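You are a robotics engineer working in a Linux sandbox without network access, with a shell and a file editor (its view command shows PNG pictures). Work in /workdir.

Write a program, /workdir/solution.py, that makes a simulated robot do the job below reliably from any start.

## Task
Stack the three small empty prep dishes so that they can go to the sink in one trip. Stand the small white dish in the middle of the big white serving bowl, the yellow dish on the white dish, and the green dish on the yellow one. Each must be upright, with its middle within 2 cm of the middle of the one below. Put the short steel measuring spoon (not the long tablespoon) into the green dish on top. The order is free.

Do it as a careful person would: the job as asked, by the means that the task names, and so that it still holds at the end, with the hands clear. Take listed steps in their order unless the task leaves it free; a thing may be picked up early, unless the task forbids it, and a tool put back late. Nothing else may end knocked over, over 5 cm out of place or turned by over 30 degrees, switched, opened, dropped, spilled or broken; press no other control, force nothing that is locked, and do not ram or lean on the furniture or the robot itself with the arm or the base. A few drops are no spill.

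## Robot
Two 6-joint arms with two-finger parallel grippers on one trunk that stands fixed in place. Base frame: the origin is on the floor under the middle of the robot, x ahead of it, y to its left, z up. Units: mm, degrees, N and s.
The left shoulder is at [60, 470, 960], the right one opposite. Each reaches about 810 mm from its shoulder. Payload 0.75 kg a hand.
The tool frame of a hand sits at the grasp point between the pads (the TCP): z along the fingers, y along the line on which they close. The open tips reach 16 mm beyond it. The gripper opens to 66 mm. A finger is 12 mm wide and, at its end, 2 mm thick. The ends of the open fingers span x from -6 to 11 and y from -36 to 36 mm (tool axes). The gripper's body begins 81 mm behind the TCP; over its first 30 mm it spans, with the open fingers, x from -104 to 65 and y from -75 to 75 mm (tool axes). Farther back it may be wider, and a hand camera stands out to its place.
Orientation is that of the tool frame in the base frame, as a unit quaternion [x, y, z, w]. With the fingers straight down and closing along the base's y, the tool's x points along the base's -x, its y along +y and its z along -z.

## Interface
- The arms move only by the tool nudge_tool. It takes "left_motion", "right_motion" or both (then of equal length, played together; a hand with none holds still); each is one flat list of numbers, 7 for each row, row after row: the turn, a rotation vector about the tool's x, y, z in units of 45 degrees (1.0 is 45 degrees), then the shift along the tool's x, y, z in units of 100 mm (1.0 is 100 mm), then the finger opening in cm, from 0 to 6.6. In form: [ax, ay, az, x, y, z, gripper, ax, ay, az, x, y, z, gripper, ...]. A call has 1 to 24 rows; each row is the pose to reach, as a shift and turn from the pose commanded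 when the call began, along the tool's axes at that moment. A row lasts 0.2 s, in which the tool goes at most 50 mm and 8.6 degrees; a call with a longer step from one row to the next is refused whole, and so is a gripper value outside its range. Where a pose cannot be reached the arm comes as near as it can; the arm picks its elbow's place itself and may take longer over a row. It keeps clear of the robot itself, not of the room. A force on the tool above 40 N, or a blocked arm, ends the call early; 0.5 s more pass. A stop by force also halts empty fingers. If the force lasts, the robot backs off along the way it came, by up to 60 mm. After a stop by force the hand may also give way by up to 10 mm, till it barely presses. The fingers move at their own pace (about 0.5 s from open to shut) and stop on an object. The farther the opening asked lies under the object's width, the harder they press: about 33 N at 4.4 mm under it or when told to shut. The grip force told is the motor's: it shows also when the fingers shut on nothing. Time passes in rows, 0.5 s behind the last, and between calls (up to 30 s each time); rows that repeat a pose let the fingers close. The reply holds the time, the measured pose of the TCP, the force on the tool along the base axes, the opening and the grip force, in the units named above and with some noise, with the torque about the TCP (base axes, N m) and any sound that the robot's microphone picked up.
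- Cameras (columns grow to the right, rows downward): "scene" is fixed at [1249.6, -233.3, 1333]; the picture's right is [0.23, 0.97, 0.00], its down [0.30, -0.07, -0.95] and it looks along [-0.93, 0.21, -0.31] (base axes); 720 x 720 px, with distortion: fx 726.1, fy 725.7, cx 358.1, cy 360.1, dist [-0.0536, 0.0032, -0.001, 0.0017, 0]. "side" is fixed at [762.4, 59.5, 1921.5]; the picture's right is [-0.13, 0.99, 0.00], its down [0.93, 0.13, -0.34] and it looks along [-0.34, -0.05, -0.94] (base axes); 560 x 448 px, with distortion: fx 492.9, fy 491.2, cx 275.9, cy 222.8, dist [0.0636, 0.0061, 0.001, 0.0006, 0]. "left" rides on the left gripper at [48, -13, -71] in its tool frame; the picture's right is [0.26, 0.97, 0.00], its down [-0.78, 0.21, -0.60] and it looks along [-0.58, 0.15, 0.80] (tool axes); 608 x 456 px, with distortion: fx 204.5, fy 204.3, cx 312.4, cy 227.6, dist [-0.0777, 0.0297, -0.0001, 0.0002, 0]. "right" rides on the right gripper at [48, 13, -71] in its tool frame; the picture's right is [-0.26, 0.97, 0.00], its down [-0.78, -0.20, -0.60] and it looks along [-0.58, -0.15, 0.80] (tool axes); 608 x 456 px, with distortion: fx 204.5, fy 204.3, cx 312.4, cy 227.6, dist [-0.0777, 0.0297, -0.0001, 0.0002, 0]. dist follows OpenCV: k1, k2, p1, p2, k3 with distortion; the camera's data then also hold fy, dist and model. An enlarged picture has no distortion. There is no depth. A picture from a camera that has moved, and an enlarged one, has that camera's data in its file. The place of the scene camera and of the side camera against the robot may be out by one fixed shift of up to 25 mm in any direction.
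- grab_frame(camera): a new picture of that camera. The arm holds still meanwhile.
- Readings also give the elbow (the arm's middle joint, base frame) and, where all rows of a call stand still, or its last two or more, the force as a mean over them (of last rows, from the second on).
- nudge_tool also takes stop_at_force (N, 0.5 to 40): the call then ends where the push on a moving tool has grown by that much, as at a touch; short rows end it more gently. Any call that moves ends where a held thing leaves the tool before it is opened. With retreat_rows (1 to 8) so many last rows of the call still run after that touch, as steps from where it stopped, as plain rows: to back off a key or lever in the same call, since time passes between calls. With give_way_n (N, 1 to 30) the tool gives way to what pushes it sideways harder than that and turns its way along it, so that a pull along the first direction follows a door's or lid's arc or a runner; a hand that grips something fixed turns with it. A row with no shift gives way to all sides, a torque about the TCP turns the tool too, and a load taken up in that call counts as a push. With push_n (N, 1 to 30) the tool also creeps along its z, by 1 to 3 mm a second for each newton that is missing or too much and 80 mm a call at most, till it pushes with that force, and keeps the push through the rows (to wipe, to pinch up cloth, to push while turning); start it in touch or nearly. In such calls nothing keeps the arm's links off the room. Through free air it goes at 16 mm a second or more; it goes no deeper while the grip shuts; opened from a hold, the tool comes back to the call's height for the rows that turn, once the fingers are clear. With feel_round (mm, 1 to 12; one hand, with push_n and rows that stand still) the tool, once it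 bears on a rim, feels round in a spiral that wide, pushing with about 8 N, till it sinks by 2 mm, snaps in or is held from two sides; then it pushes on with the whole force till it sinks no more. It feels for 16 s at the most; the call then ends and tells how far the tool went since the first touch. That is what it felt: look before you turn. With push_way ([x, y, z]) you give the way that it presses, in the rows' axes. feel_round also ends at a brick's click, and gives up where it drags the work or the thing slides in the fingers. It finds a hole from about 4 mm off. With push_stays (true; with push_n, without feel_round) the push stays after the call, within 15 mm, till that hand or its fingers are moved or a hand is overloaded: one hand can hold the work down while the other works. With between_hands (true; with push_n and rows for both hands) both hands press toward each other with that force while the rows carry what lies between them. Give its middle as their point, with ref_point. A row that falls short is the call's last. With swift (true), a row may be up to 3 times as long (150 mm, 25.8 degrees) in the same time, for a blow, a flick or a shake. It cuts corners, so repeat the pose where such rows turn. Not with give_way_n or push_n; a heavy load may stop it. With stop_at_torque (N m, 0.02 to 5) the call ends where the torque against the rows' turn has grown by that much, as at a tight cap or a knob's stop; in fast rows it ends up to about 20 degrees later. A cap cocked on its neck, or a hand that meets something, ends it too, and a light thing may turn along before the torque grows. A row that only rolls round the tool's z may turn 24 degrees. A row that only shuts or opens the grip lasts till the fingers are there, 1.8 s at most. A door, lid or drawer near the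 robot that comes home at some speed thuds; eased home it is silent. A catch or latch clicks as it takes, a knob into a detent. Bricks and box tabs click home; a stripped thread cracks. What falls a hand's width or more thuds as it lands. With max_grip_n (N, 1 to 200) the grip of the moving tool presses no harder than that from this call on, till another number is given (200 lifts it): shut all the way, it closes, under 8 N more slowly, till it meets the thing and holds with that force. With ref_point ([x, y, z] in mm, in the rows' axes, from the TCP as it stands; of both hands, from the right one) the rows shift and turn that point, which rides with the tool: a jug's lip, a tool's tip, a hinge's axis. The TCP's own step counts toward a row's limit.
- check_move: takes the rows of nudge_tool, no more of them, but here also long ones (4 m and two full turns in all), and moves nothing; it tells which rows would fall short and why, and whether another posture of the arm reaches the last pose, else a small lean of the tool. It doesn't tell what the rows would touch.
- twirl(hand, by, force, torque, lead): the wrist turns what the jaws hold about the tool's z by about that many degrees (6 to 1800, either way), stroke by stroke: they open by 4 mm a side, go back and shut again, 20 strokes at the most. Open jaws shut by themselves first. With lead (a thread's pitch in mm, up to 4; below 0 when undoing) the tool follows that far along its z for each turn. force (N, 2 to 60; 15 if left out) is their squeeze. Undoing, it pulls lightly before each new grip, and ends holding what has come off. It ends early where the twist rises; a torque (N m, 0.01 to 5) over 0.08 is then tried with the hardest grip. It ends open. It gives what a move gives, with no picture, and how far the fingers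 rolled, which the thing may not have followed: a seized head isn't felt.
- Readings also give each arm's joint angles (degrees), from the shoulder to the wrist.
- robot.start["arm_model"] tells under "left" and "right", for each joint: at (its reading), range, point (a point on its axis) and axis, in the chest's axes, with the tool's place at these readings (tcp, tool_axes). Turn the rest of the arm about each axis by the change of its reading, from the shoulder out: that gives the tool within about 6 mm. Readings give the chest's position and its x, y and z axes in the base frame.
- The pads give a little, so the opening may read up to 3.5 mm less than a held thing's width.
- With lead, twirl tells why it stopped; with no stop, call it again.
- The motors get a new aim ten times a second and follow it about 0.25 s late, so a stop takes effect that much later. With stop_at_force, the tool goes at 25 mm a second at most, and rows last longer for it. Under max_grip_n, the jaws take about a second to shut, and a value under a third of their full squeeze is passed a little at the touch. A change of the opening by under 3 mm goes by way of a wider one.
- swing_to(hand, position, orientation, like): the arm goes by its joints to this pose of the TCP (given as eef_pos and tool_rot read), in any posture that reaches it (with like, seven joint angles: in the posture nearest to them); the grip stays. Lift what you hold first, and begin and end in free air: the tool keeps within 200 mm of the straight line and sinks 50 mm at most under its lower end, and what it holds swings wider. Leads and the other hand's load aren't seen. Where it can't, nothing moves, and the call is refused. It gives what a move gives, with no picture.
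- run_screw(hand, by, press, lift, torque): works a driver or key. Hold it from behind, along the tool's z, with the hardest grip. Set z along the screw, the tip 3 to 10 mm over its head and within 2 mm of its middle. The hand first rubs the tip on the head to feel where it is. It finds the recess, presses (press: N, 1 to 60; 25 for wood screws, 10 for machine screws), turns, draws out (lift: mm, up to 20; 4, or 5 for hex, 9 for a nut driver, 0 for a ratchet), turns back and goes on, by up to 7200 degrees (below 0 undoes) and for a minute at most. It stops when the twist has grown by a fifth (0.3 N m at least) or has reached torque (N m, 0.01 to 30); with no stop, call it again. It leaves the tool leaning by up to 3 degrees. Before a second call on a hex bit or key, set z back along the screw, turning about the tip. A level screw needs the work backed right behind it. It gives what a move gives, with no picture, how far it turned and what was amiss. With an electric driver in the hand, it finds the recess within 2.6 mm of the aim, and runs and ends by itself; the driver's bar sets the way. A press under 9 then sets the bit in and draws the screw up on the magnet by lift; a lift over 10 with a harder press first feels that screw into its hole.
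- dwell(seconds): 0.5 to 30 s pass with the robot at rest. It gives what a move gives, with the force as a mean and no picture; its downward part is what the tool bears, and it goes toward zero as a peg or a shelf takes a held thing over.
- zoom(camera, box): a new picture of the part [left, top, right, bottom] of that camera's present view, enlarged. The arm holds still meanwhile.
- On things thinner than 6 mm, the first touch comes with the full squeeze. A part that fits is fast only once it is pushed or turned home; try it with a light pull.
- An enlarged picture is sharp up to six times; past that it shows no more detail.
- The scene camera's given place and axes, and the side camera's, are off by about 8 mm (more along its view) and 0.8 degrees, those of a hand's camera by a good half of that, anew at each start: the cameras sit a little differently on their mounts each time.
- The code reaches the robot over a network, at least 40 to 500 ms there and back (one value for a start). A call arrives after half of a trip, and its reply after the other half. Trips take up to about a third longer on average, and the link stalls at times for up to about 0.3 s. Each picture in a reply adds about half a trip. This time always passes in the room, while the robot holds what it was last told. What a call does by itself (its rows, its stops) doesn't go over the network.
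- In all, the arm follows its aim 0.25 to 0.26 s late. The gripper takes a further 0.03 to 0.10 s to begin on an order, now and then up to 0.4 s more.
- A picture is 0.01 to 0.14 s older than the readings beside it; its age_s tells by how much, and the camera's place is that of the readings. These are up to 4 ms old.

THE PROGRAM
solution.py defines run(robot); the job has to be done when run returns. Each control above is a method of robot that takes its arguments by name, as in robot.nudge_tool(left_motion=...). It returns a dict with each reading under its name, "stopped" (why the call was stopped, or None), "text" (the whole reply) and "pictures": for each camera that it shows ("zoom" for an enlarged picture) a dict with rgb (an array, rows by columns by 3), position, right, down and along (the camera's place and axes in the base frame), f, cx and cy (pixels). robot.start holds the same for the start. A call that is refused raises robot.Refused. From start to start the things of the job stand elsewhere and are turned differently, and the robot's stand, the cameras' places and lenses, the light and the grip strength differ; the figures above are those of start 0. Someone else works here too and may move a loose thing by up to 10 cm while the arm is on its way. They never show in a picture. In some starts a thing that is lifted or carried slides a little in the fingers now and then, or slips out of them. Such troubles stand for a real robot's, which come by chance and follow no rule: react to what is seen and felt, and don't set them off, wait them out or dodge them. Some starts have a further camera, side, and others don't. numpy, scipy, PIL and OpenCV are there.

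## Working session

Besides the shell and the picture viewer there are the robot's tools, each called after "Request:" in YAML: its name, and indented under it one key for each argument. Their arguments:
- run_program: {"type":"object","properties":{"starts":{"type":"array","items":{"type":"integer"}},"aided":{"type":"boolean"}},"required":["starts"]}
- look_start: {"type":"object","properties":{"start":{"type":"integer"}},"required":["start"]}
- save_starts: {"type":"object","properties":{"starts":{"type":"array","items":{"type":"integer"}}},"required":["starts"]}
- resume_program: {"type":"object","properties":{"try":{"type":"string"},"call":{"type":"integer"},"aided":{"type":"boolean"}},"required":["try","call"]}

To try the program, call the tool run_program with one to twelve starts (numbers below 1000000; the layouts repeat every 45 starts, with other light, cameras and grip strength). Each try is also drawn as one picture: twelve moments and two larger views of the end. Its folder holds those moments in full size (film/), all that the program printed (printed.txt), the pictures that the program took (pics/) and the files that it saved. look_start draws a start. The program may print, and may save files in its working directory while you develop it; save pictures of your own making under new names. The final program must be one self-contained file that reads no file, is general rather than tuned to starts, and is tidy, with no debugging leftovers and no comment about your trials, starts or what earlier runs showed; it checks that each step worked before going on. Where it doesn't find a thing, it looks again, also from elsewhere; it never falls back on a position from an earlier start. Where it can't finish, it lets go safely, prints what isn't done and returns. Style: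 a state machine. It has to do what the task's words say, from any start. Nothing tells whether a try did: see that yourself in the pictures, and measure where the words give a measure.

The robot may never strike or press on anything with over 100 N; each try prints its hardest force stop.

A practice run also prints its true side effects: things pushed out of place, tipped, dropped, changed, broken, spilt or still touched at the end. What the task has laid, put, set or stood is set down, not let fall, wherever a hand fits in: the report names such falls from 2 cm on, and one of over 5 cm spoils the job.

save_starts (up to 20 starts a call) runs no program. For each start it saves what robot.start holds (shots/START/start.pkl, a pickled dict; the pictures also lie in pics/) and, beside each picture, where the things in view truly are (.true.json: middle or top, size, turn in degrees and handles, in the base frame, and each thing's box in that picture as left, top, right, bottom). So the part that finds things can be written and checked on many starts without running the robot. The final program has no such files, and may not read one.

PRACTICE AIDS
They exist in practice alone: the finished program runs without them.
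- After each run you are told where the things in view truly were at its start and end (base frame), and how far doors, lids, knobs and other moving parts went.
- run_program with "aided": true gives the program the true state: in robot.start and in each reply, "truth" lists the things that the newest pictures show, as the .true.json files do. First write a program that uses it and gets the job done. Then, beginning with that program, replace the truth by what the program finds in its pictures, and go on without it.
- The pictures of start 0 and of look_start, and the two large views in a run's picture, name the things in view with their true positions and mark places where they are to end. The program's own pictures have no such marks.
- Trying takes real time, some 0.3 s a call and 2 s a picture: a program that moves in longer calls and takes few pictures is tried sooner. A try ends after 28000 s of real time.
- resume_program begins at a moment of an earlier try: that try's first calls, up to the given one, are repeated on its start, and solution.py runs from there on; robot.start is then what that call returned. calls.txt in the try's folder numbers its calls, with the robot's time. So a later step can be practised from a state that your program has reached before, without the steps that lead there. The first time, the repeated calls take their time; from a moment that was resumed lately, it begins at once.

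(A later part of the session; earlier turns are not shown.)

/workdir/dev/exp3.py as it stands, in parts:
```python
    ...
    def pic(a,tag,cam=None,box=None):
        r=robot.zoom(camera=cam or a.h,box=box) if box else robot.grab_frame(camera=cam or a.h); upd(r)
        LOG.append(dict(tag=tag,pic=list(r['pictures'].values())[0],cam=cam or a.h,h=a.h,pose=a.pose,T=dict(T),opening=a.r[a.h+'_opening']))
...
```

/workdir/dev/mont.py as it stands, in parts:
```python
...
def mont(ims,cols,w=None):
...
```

View /tmp/m1.jpg

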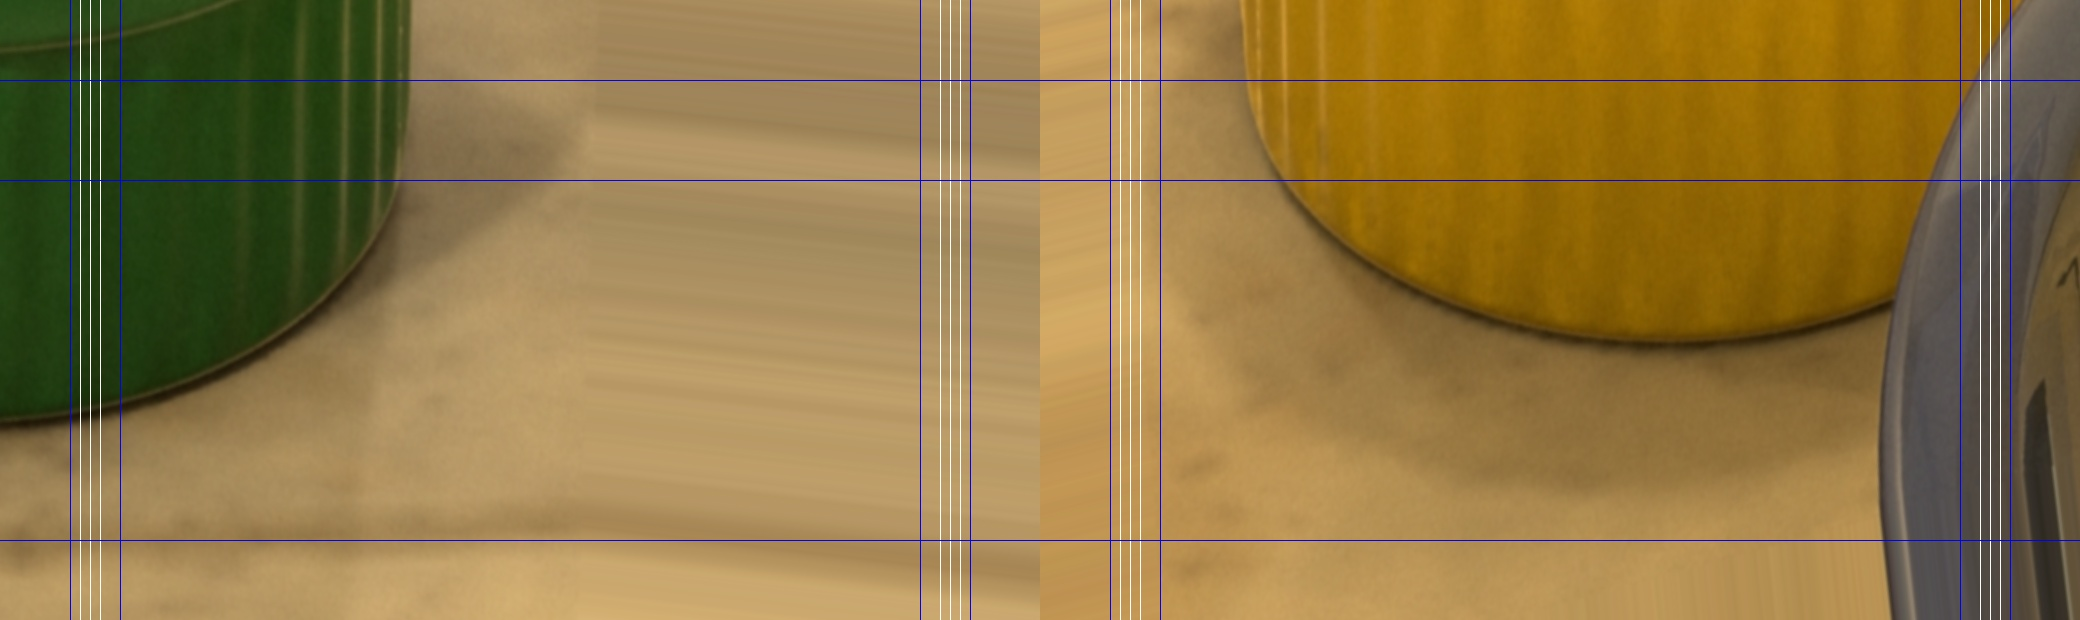

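```bash
cd /workdir; cat > dev/vis.py <<'E'
import cv2, numpy as np
from scipy.spatial.transform import Rotation as Rot
UP=np.array([0.,0,1])
def unit(v): return v/np.maximum(np.linalg.norm(v,axis=-1,keepdims=True),1e-9)
def arc(r,z,rho,a0,a1,n=24):
    a=np.radians(np.linspace(a0,a1,n)); return np.c_[r+rho*np.cos(a),z+rho*np.sin(a),np.cos(a),np.sin(a)]
G=dict(R=45.,rho=2.7,body0=43.3,body1=42.5,glaze=42.,inner=39.6,foot=2.,H=46.,BR=125.,brho=2.5,ring=45.,ringz=-92.)
BOWL_WALL=np.array([[124,-8],[120,-25],[112,-45],[100,-63],[84,-79],[66,-91],[50,-97]],float)
def profile(kind):
    if kind!='bowl':
        return np.vstack([arc(G['R']-G['rho'],-G['rho'],G['rho'],100,-2),arc(G['body1']-G['foot'],-G['H']+G['foot'],G['foot'],-4,-90)])
    return arc(G['BR']-G['brho'],-G['brho'],G['brho'],120,-10)
class View:
    def __init__(s,pic,counter=(1,.82,.48)):
        s.rgb=cv2.GaussianBlur(pic['rgb'].astype(np.float32),(0,0),0.7); s.eye=np.array(pic['position'],float)
        s.axes=np.array([pic['right'],pic['down'],pic['along']],float); s.f=np.array([pic['f'],pic.get('fy',pic['f'])]); s.c=np.array([pic['cx'],pic['cy']])
        s.dist=np.array(pic.get('dist',np.zeros(5))); s.size=np.array(s.rgb.shape[1::-1]); s.counter=np.array(counter)
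        s.solids=[]
    def project(s,X):
        v=(X-s.eye)@s.axes.T; z=np.maximum(v[...,2:],1e-3); m=np.clip(v[...,:2]/z,-3,3); r=(m*m).sum(-1,keepdims=True); k1,k2,p1,p2,_=s.dist
        x,y=m[...,:1],m[...,1:]
        m=m*(1+k1*r+k2*r*r)+np.concatenate([2*p1*x*y+p2*(r+2*x*x),p1*(r+2*y*y)+2*p2*x*y],-1)
        return m*s.f+s.c
    def inside(s,uv,m=2): return ((uv>m)&(uv<s.size-1-m)).all(-1)
    def sample(s,img,uv):
        uv=uv.astype(np.float32); return cv2.remap(img,uv[...,0],uv[...,1],cv2.INTER_LINEAR,borderMode=cv2.BORDER_REPLICATE)
    def hidden(s,X,solids):
        d=X-s.eye; n=np.linalg.norm(d,axis=1,keepdims=True); t=np.arange(10,min(n.max(),220),3.)
        P=s.eye+(d/n)[:,None]*t[:,None]; hit=np.zeros(P.shape[:2],bool)
        for f in solids: hit|=f(P)
        return (hit&(t<n)).any(1)
def fingers(p,R,opening,m=2.5):
    def f(P):
        L=(P-p)@R; b=16-L[...,2]; y=np.abs(L[...,1])-opening/2
        return (b>-m)&(b<100)&(np.abs(L[...,0]-1)<np.minimum(6+.38*b,30)+m)&(y>.11*b-m)&(y<np.minimum(2+.42*b,23)+m)
    return f
def cylinder(c,a,m=2.):
    def f(P):
        d=P-c; z=d@a; return (z<m)&(z>-46-m)&((d*d).sum(-1)-z*z<(44+m)**2)
    return f
# edge kinds
TINT,INNER,OUTER,LINE=range(4)
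def outline(kind,c,a,eye,buried=False,n=72):
    """points, tangents, outward vectors, edge kind, tag"""
    e=eye-c; h=e@a; u=e-h*a; d=np.linalg.norm(u); u=unit(u); w=np.cross(a,u)
    ph=(np.arange(n)+.5)*2*np.pi/n; co=np.cos(ph); rad=co[:,None]*u+np.sin(ph)[:,None]*w; tan=np.cross(a,rad); out=[]
    def add(m,P,T,N,k,tag):
        if m.any(): out.append((P[m],T[m],N[m],np.full(m.sum(),k),np.full(m.sum(),tag)))
    pr=profile(kind); f=pr[:,2]*(d*co[:,None]-pr[:,0])+pr[:,3]*(h-pr[:,1])
    cross=(f[:,:-1]>0)&(f[:,1:]<=0); i=cross.argmax(1); p=pr[i]; ok=cross.any(1)
    P=c+rad*p[:,:1]+a*p[:,1:2]; N=rad*p[:,2:3]+a*p[:,3:4]
    if kind=='bowl':
        add(ok,P,tan,N,TINT,0)
        add(~ok&(h>0),c+rad*(G['BR']-G['brho']),tan,rad,OUTER,6)
        r=c+rad*G['ring']+a*G['ringz']; t=-G['ringz']/max(h-G['ringz'],1); x=r+(eye-r)*t-c
        add((np.linalg.norm(x,axis=1)<G['BR']-8)|(h<0),r,tan,rad,LINE,7)
    else:
        top=p[:,1]>-10; white=kind=='white'; edge=OUTER if white else TINT
        if white: add(ok&top&(i<22),P,tan,N,edge,0)
        if not buried: add(ok&~top&(i>25),P,tan,N,edge,1)
        near=d*co>G['R']; seen=near|(h>0.12*d); O=rad-.5*a*co[:,None]
        if white:
            v=unit(np.cross(tan,c+rad*42-eye)); v*=np.sign((v*O).sum(1))[:,None]
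            add(near|(h>0.5*d),c+rad*(G['R']-G['rho'])-a*G['rho']-v*G['rho'],tan,-O,INNER,2)
        else: add(seen,c+rad*G['glaze'],tan,-O,TINT,3)
        if d>G['R']+4:
            z=np.r_[-4,-7.,np.linspace(-12,-G['H']+4,9)]; r=np.where(z>-9,G['R'],np.interp(z,[-G['H'],-9],[G['body1'],G['body0']]))
            sl=(G['body0']-G['body1'])/37*(z<-9); cs=np.clip((r+sl*(h-z))/d,-1,1)
            for sg in (-1,1):
                rd=cs[:,None]*u+sg*np.sqrt(1-cs*cs)[:,None]*w; P=c+rd*r[:,None]+a*z[:,None]
                k=(-G['rho']-z)/np.maximum(h-z,1e-3); x=P+(eye-P)*k[:,None]-c; x-=(x@a)[:,None]*a
                add((z>-9)|(np.linalg.norm(x,axis=1)>G['R']-1)|(h<0),P,a+rd*sl[:,None],rd,edge,np.nan if 0 else 4)
                out[-1][4][:2]=5
    return [np.concatenate(x) for x in zip(*out)]
def tint(kind,counter):
    w={'yellow':(.5,.5,-1),'green':(-1,1,0)}.get(kind,(-.5,-.5,1))
    return np.array(w)/counter*counter.mean()*{'yellow':.8,'green':1.5}.get(kind,1)
def fit(view,parts,c0,a0,sp,sa,solids=(),starts=None,reach=(8,6,4,3,2,2),full=False):
    def model(c,a):
        out=[]
        for k,(kind,off) in enumerate(parts):
            cc=c+off*[1,1,0]+a*off[2]; P,T,N,K,tag=outline(kind,cc,a,view.eye,buried=k>1)
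            m=np.ones(len(P),bool)
            others=[cylinder(c+o*[1,1,0]+a*o[2],a,0.) for kd,o in parts[k+1:]]
            if k and parts[0][0]=='bowl':
                h=(view.eye-c)@a; z=(P-c)@a; x=P+(view.eye-P)*(-z/np.maximum(h-z,1e-3))[:,None]-c
                m&=(z>0)|(h<0)|(np.linalg.norm(x,axis=1)<G['BR']-6)
            m&=~view.hidden(P,list(view.solids)+list(solids)+others)
            for o in others if np.linalg.norm(view.eye-c)>150 else ():
                t=np.arange(2,140,3.); m&=~o(P[:,None]+unit(view.eye-P)[:,None]*t[:,None]).any(1)
            if kind=='bowl' and len(parts)>1: m&=K!=LINE
            out.append((P[m],T[m],N[m],K[m],np.tile(tint(kind,view.counter),(m.sum(),1)),tag[m]+10*k))
        return [np.concatenate(x) for x in zip(*out)]
    def measure(P,T,N,K,W,S):
        uv=view.project(P); t=unit(view.project(P+unit(T)*.2)-uv); n=t[:,::-1]*[1,-1]; n*=np.sign(((view.project(P+N*.2)-uv)*n).sum(1))[:,None]
        s=np.arange(-S-2,S+2.1,.5); q=uv[:,None]+n[:,None]*s[:,None]
        prof=(view.sample(view.rgb,q)*2+view.sample(view.rgb,q+t[:,None]*1.5)+view.sample(view.rgb,q-t[:,None]*1.5))/4
        prof=prof/(prof.mean((1,2),keepdims=True)+10); lum=prof.mean(2); col=(prof*W[:,None]).sum(2)
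        dc=col[:,2:-6]-col[:,6:-2]; dl=lum[:,2:-6]-lum[:,6:-2]; ln=(lum[:,:-8]+lum[:,8:])/2-lum[:,4:-4]
        k=K[:,None]; r=np.select([k==TINT,k==INNER,k==OUTER],[dc,-dl*-1*0+dl*-1,dc+.7*np.abs(dl)],ln*2)
        r=np.where(k==INNER,dl,r)
        return uv,n,s[4:-4],np.maximum(r,0),view.inside(uv,S+2)
    def refine(c,a,reach):
        X=None
        for it,S in enumerate(reach):
            P,T,N,K,W,tag=model(c,a)
            if len(P)<12: return None
            uv,n,s,r,ok=measure(P,T,N,K,W,S)
            if ok.sum()<12: return None
            i=np.clip((r*np.exp(-(s/S)**2)).argmax(1),1,len(s)-2); row=np.arange(len(P))
            for _ in range(2): i=np.clip(i+(r[row,i+1]>r[row,i])*1-(r[row,i-1]>r[row,i]),1,len(s)-2)
            l,m,h=r[row,i-1],r[row,i],r[row,i+1]; res=s[i]+np.clip(.25*(h-l)/np.maximum(2*m-l-h,1e-6),-.5,.5)
            strength=m*m/(m*m+.06**2)*((m>=l)&(m>=h))*ok
            D=[np.broadcast_to(e,P.shape) for e in np.eye(3)]+[np.cross(e,P-c)*np.pi/180 for e in np.eye(3)[:2]]
            J=np.stack([((view.project(P+d*.1)-uv)*n).sum(1)*10 for d in D],1)
            prior=1/np.r_[np.broadcast_to(sp,3),sa,sa]**2; back=np.r_[c0-c,np.degrees(np.cross(a,a0))[:2]]; x=np.zeros(5); sc=max(S/3,.6)
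            for _ in range(4):
                w=strength/(1+((res-J@x)/sc)**2)**2/(2*sc)**2 if _ else strength/(1+(res/(2*sc))**2)/(2*sc)**2
                A=J.T@(J*w[:,None])+np.diag(prior); x=np.linalg.solve(A,J.T@(w*res)+prior*back)
            c=c+x[:3]; a=Rot.from_rotvec(np.r_[x[3:],0],degrees=True).apply(a); res=res-J@x
        good=strength*np.exp(-(res/1.)**2); back=back-x
        return dict(c=c,a=a,q=good.sum()/ok.sum(),n=int(ok.sum()),score=good.sum()/(ok.sum()+10)-.01*(prior*back*back).sum(),cov=np.linalg.inv(A),uv=uv[ok],nn=n[ok],res=res[ok],w=strength[ok],tag=tag[ok],mm=np.linalg.norm(P-view.eye,axis=1)[ok]/view.f[0])
    out=[refine(c,a0,reach) for c in (starts if starts is not None else [c0])]; out=[o for o in out if o]
    return max(out,key=lambda o:o['score']) if out else None
def draw(view,fits,z=2):
    im=cv2.resize(np.clip(view.rgb[...,::-1]*1.2,0,255).astype(np.uint8),None,fx=z,fy=z,interpolation=cv2.INTER_CUBIC)
    for F in fits:
        if F:
            for u,r,w in zip(F['uv'],F['res'],F['w']): cv2.circle(im,tuple(np.round((u+.5)*z-.5).astype(int)),1+(z>1),(255,0,0) if abs(r)<1 and w>.4 else (0,0,255),-1)
    return im
E
cat > dev/t1.py <<'E'
import sys,json,time,collections;sys.path.insert(0,'/workdir/dev')
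from kin import *; from mont import *; from vis import *
np.set_printoptions(suppress=True,precision=1,linewidth=220)
L=pickle.load(open('/workdir/runs/007_start0/log.pkl','rb'))
E={e['tag']:e for e in L if 'pic' in e}
ims=[];stat=collections.defaultdict(list)
grid=np.array([[x,y,z] for x in(-1,0,1) for y in (-1,0,1) for z in (-1,0,1)])*6.
for t in ('far','mid','hover','at','lift','over','down20'):
  for k in ('white','yellow','green'):
    e=E[f'{k} {t}']; V=View(e['pic']); V.solids=[fingers(*e['pose'],e['opening'])]; c=np.array(e['T'][k]['centre'])+UP*23
    t0=time.time(); F=fit(V,[(k,np.zeros(3))],c,UP,15,5,starts=c+grid)
    print(k,t,'q %.2f n %d'%(F['q'],F['n']),F['c']-c,'tilt',np.degrees(F['a'][:2]),'tool',(F['c']-e['pose'][0])@e['pose'][1],np.degrees(F['a']@e['pose'][1]),'sd',np.sqrt(np.diag(F['cov'])),'%.1fs'%(time.time()-t0))
    for g in set(F['tag']):
        m=(F['tag']==g)&(F['w']>.5)
        if m.any(): stat[k,g].append(np.median((F['res']*F['mm'])[m]))
    u=V.project(c-UP*20).astype(int); 
    if t in('mid','hover','lift','over'): ims.append(lab(draw(V,[F])[max(0,u[1]*2-200):u[1]*2+200,max(0,u[0]*2-280):u[0]*2+280],k+t))
for k in sorted(stat): print(k,np.array(stat[k]))
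cv2.imwrite('/tmp/m1.jpg',mont(ims,3))
E
python3 dev/t1.py
```

```text
white far q 0.78 n 122 [-3.4 -6.9  7. ] tilt [-1.  1.] tool [-50.4  71.4 164.6] [-13.8  -0.3 -55.6] sd [0.7 0.5 1.2 0.8 0.8] 0.4s
yellow far q 0.90 n 120 [-1.6 -3.4  8.1] tilt [-1.8  1. ] tool [ 38.6  56.2 163.1] [-41.1  -1.  -39.9] sd [0.5 0.3 0.6 0.5 0.4] 0.3s
green far q 0.64 n 118 [-0.4 -7.4  2.8] tilt [-0.3  2.2] tool [ -4.7 -78.5 160. ] [-29.    2.3 -49.4] sd [0.8 0.3 1.1 0.8 0.6] 0.3s
white mid q 0.71 n 109 [-2.6 -5.5  5.2] tilt [-0.9  0.8] tool [-26.1  55.9  72.5] [-12.6  -1.1 -55.9] sd [0.4 0.3 0.7 0.6 0.5] 0.3s
yellow mid q 0.86 n 118 [-1.2 -2.4  6.9] tilt [-1.3  0.9] tool [23.5 47.9 76.5] [-41.9   0.1 -39.1] sd [0.3 0.2 0.3 0.3 0.3] 0.3s
green mid q 0.63 n 107 [-3.9 -5.6  6.2] tilt [-0.1  2.4] tool [  6.2 -55.8  78.2] [-29.9   2.2 -48.8] sd [0.4 0.2 0.6 0.6 0.4] 0.3s
white hover q 0.61 n 118 [-2.1 -4.3  4.6] tilt [-0.7  0.9] tool [ 0.  39.  30.6] [-13.9  -0.1 -55.6] sd [0.2 0.2 0.3 0.4 0.4] 0.3s
yellow hover q 0.80 n 96 [-1.5 -1.6  6.4] tilt [-1.2  0.8] tool [ 6.1 41.9 20.3] [-41.1  -0.5 -39.9] sd [0.2 0.1 0.2 0.2 0.2] 0.3s
green hover q 0.55 n 91 [-7.2 -4.  10.5] tilt [-1.5  2.3] tool [ 10.4 -42.   19.2] [-29.    2.5 -49.4] sd [0.4 0.1 0.7 0.3 0.4] 0.3s
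white at q 0.57 n 106 [-1.5 -3.6  4.4] tilt [-0.7  1.1] tool [-5.7 39.3 -4.5] [-13.6   0.1 -55.7] sd [0.2 0.2 0.2 0.3 0.3] 0.3s
yellow at q 0.72 n 57 [-2.1 -1.3  6.4] tilt [-1.6  0.1] tool [-8.9 39.3 -3.2] [-41.8  -0.6 -39.2] sd [0.6 0.2 0.5 0.4 0.8] 0.2s
green at q 0.48 n 81 [-5.7 -2.   8. ] tilt [0.4 2.7] tool [ -4.1 -40.  -10.6] [-30.4   1.5 -48.5] sd [0.4 0.2 0.4 0.3 0.4] 0.2s
white lift q 0.67 n 69 [-0.6 -3.   4.1] tilt [2.1 2. ] tool [-2.  39.6 -3. ] [-13.6   2.5 -55.6] sd [0.3 0.2 0.4 0.5 0.3] 0.3s
yellow lift q 0.77 n 41 [-3.3 -0.5  6. ] tilt [-3.5  1.5] tool [-4.7 36.7 -7.2] [-40.  -1. -41.] sd [0.7 0.3 0.6 0.6 0.8] 0.2s
green lift q 0.59 n 58 [-5.5 -2.2  9.9] tilt [0.7 2.8] tool [ -0.8 -39.7 -14.3] [-29.3   2.1 -49.2] sd [0.5 0.2 0.6 0.4 0.5] 0.2s
white over q 0.36 n 66 [-2.3 -3.5  4.4] tilt [2.9 2.3] tool [-2.  39.2 -3.3] [-12.5   3.1 -55.8] sd [0.7 0.3 1.3 1.4 0.5] 0.3s
yellow over q 0.86 n 41 [-2.9 -0.6  6.6] tilt [-1.8  3.6] tool [-4.7 37.2 -6.4] [-40.2   0.1 -40.8] sd [0.6 0.3 0.5 0.6 0.7] 0.2s
green over q 0.41 n 57 [-2.6 -6.8  8.8] tilt [-1.7  1.6] tool [ -1.1 -40.  -13.6] [-29.2   2.  -49.3] sd [0.5 0.2 0.6 0.4 0.5] 0.2s
white down20 q 0.55 n 70 [-1.2 -4.1  5.1] tilt [3.2 2. ] tool [-1.8 39.9 -2.7] [-13.4   3.4 -55.6] sd [0.4 0.2 0.5 0.5 0.3] 0.3s
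yellow down20 q 0.78 n 42 [-2.6 -0.6  6.3] tilt [-1.5  3.1] tool [-4.4 37.  -6.8] [-40.   -0.3 -41.1] sd [0.6 0.4 0.5 0.7 0.7] 0.2s
green down20 q 0.51 n 58 [-2.1 -6.2  7.4] tilt [-0.7  1.2] tool [ -0.8 -40.5 -12.2] [-29.9   1.1 -48.9] sd [0.4 0.2 0.5 0.3 0.4] 0.2s
('green', np.int64(1)) [ 0.  -0.  -0.1 -0.  -0.   0.  -0. ]
('green', np.int64(3)) [ 0.1  0.   0.  -0.  -0.  -0.1 -0. ]
('green', np.int64(4)) [ 0.9  0.9  0.1  0.4  0.1 -0.1 -0.3]
('green', np.int64(5)) [ 1.1  0.2 -1.  -0.6  0.1]
('white', np.int64(0)) [-0.1 -0.1 -0.  -0.1 -0.  -0.1 -0. ]
('white', np.int64(1)) [-0.1 -0.1 -0.1 -0.  -0.   0.1 -0. ]
('white', np.int64(2)) [-0.3 -0.1 -0.  -0.1 -0.  -0.1 -0. ]
('white', np.int64(4)) [0.1 0.4 0.3 0.2 0.1 0.3]
('white', np.int64(5)) [-0.6 -0.6 -0.6 -0.6 -0.4]
('yellow', np.int64(1)) [-0.1 -0.1 -0.  -0.  -0.  -0.  -0.1]
('yellow', np.int64(3)) [-0.  -0.  -0.  -0.  -0.1 -0.1 -0. ]
('yellow', np.int64(4)) [-0.   0.   0.  -0.   0.1  0.1  0.1]
('yellow', np.int64(5)) [ 0.  -0.7 -0.9]
```

View /tmp/m1.jpg

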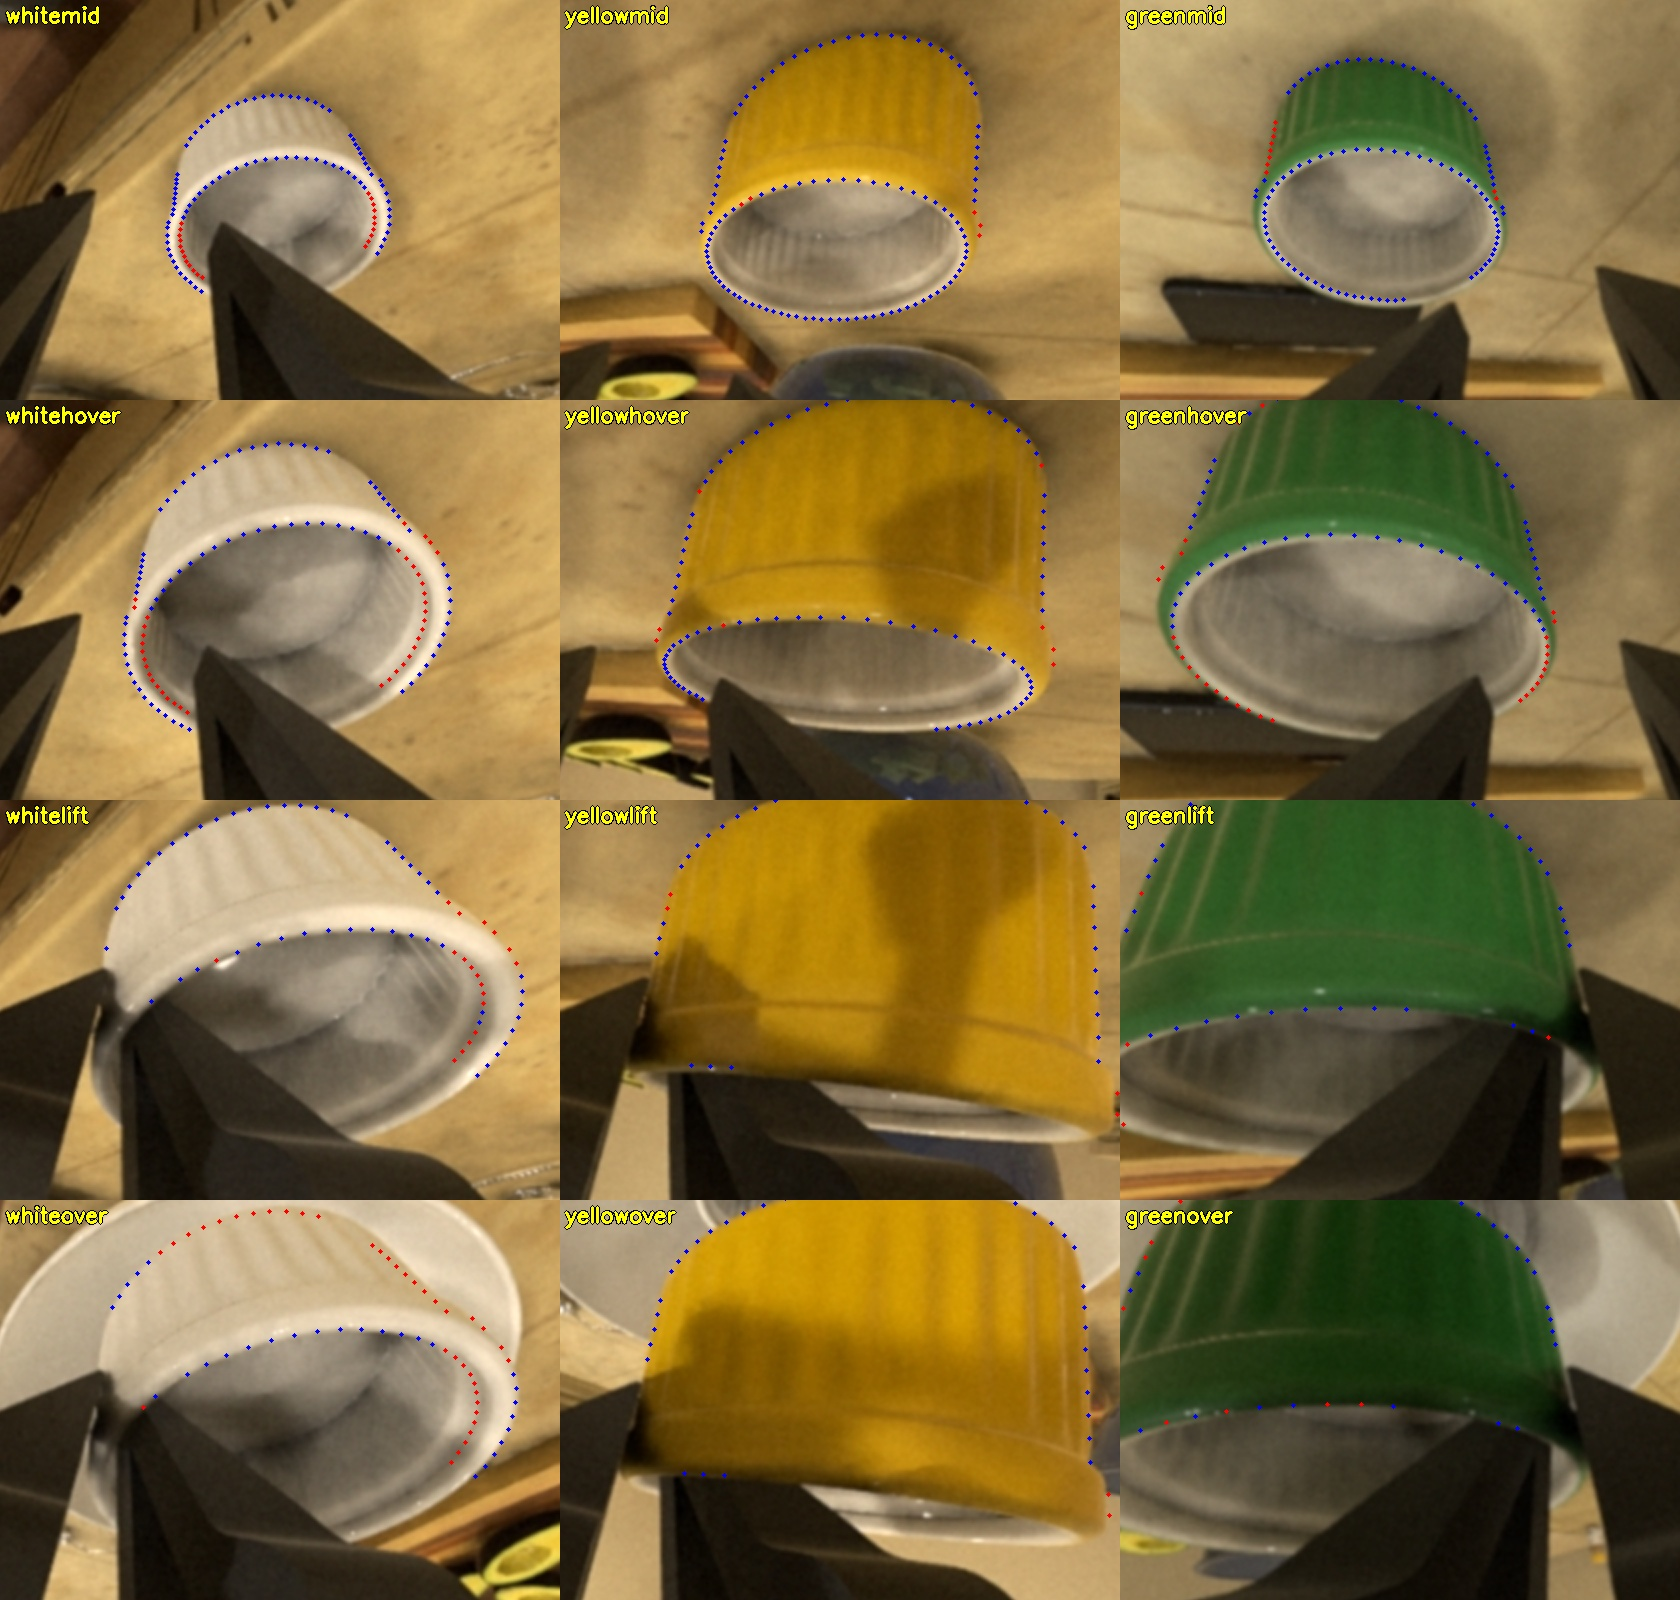

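```bash
cd /workdir; ls; ls dev runs; wc -l dev/*.py; cat dev/kin.py dev/arm0.py
```

```text
dev
pics
runs
shots
solution.py
start0
dev:
arm0.py
exp1.py
exp2.py
exp3.py
kin.py
lay.py
mont.py
t1.py
tab.py
vis.py

runs:
004_start0
005_start0
006_start0
007_start0
   51 dev/arm0.py
   43 dev/exp1.py
   15 dev/exp2.py
   49 dev/exp3.py
   27 dev/kin.py
   12 dev/lay.py
   12 dev/mont.py
   19 dev/t1.py
   12 dev/tab.py
  130 dev/vis.py
  370 total
import numpy as np, pickle
from scipy.spatial.transform import Rotation as Rot
UPPER=np.hypot(300,60); KINK=np.arctan2(60,300); FORE=300.; HAND=199.7
SIDE={'left':1,'right':-1}
DOWN=np.diag([-1.,1,-1])
def rot(axis,deg):
    a=np.asarray(axis,float); return Rot.from_rotvec(a/np.linalg.norm(a)*deg,degrees=True).as_matrix()
def rv(R): return Rot.from_matrix(R).as_rotvec(degrees=True)
def shoulder(h): return np.array([60.,470*SIDE[h],960])
def Rz(a): c,s=np.cos(a),np.sin(a); return np.array([[c,-s,0],[s,c,0],[0,0,1]])
def Ry(a): c,s=np.cos(a),np.sin(a); return np.array([[c,0,s],[0,1,0],[-s,0,c]])
def fk(h,q):
    "q: base yaw, shoulder, elbow, forearm roll, wrist pitch, tool roll (rad, right-handed)"
    A=Rz(q[0]); B=A@Ry(q[1]); C=B@Ry(q[2]); D=C@Rz(q[3]); E=D@Ry(q[4]); F=E@Rz(q[5])
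    s=shoulder(h); e=s+B@[60,0,300]; w=e+C@[0,0,FORE]; p=w+F[:,2]*HAND
    ax=np.array([A[:,2],B[:,1],C[:,1],D[:,2],E[:,1],F[:,2]]); pt=np.array([s,s,e,w,w,w])
    J=np.vstack([np.cross(ax,p-pt).T,ax.T])
    return p,F,J
def ik(h,p,R):
    w=p-R[:,2]*HAND-shoulder(h); d=np.linalg.norm(w); q0=np.arctan2(w[1],w[0])
    d=min(d,UPPER+FORE-1e-6)
    bend=np.arccos((d*d-UPPER**2-FORE**2)/(2*UPPER*FORE))
    q1=np.arctan2(np.hypot(w[0],w[1]),w[2])-np.arctan2(FORE*np.sin(bend),UPPER+FORE*np.cos(bend))-KINK
    q2=bend+KINK
    M=(Rz(q0)@Ry(q1+q2)).T@R
    return np.array([q0,q1,q2,np.arctan2(M[1,2],M[0,2]),np.arccos(M[2,2]),np.arctan2(M[2,1],-M[2,0])])
def pose(r,h): return np.array(r[h+'_eef_pos'],float), Rot.from_quat(r[h+'_tool_rot']).as_matrix()
LOG=[]
class Arm:
    def __init__(s,robot,h):
        s.robot=robot;s.h=h;s.r=robot.start;s.cp,s.cR=pose(s.r,h);s.cR=DOWN.copy();s.g=6.6
        s.x=np.radians(np.c_[np.zeros(6),[0.12,1.2,0.55,0.12,0.3,0.08]])
        s.P=np.array([np.diag([np.radians(.5)**2,(w*0.3)**2]) for w in s.x[:,1]])
    @property
    def pose(s): return pose(s.r,s.h)
    @property
    def q(s): return ik(s.h,*s.pose)
    def play(s,qs,g=None,hold=1,tag='',comp=1.,**kw):
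        if g is not None:s.g=g
        q0=s.q; e=ik(s.h,s.cp,s.cR)-q0; last=q0.copy(); sg=np.zeros(6); run=np.zeros(6); P=[]
        for q in qs:
            d=q-last; m=np.abs(d)>np.radians(0.03)
            n=np.where(m,np.sign(d),sg); run=np.where(n==sg,run,0)+np.where(m,np.abs(d),0); sg=n
            last=np.where(m,q,last)
            e=np.where(m,s.x[:,0]+sg*s.x[:,1]*comp,e)
            P.append(fk(s.h,q+e)[:2])
        W=[];p0,R0=s.cp,s.cR
        for p,R in P:
            w=rv(R0.T@R); n=int(max(np.linalg.norm(p-p0)/45,np.linalg.norm(w)/8))+1
            W+=[(p0+(p-p0)*i/n,R0@Rot.from_rotvec(w*i/n,degrees=True).as_matrix()) for i in range(1,n+1)]; p0,R0=p,R
        W+=[W[-1]]*hold
        for k in range(0,len(W),20):
            rows=[]
            for p,R in W[k:k+20]: rows+=list(rv(s.cR.T@R)/45)+list(s.cR.T@(p-s.cp)/100)+[s.g]
            s.r=s.robot.nudge_tool(**{s.h+'_motion':[float(x) for x in rows]},**kw); s.cp,s.cR=p,R
            if s.r['stopped']:
                print('STOP',tag,s.r['stopped']); s.cp,s.cR=s.pose; s.P[:,0,0]+=np.radians(1)**2; break
        q1=s.q; e=ik(s.h,s.cp,s.cR)-q1; size=np.abs(q1-q0)[:5].max()
        for j in range(6):
            s.P[j]+=np.diag([(0.015*size)**2+np.radians(.03)**2,(s.x[j,1]*(0.2*size+0.02))**2])
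            if sg[j] and not s.r['stopped'] and (run[j]>np.radians(0.5) or sg[j]*(q1[j]-q0[j])>np.radians(0.15) or sg[j]*(e[j]-s.x[j,0])>s.x[j,1]):
                H=np.array([1,sg[j]]); K=s.P[j]@H/(H@s.P[j]@H+np.radians(0.12)**2)
                s.x[j]+=K*(e[j]-H@s.x[j]); s.P[j]-=np.outer(K,H@s.P[j])
        s.x[:,1]=np.abs(s.x[:,1])
        LOG.append(dict(tag=tag,h=s.h,cp=s.cp,cR=s.cR,r=s.r,want=qs[-1],x=s.x.copy(),e=e,sg=sg))
        return s.r
    def line(s,p,R,step=25,**kw):
        p=np.array(p,float);p0,R0=s.pose; w=rv(R0.T@R); n=int(max(np.linalg.norm(p-p0)/step,np.linalg.norm(w)/(step/5)))+1
        return s.play([ik(s.h,p0+(p-p0)*i/n,R0@Rot.from_rotvec(w*i/n,degrees=True).as_matrix()) for i in range(1,n+1)],**kw)
    def swing(s,p,R,**kw):
        q0=s.q;q1=ik(s.h,np.array(p,float),R); n=int(np.degrees(np.abs(q1-q0)*[1.5,1.5,1,1,1,.7]).max()/4)+1
        return s.play([q0+(q1-q0)*i/n for i in range(1,n+1)],**kw)
    def settle(s,p,R,n=3,**kw):
        for i in range(n):
            s.line(p,R,**kw)
            if np.linalg.norm(s.pose[0]-p)<1.2: break
    def grip(s,g,n=4,**kw):
        s.g=g; s.r=s.robot.nudge_tool(**{s.h+'_motion':[0,0,0,0,0,0,g]*n},**kw); LOG.append(dict(tag='grip',h=s.h,r=s.r)); return s.r
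```

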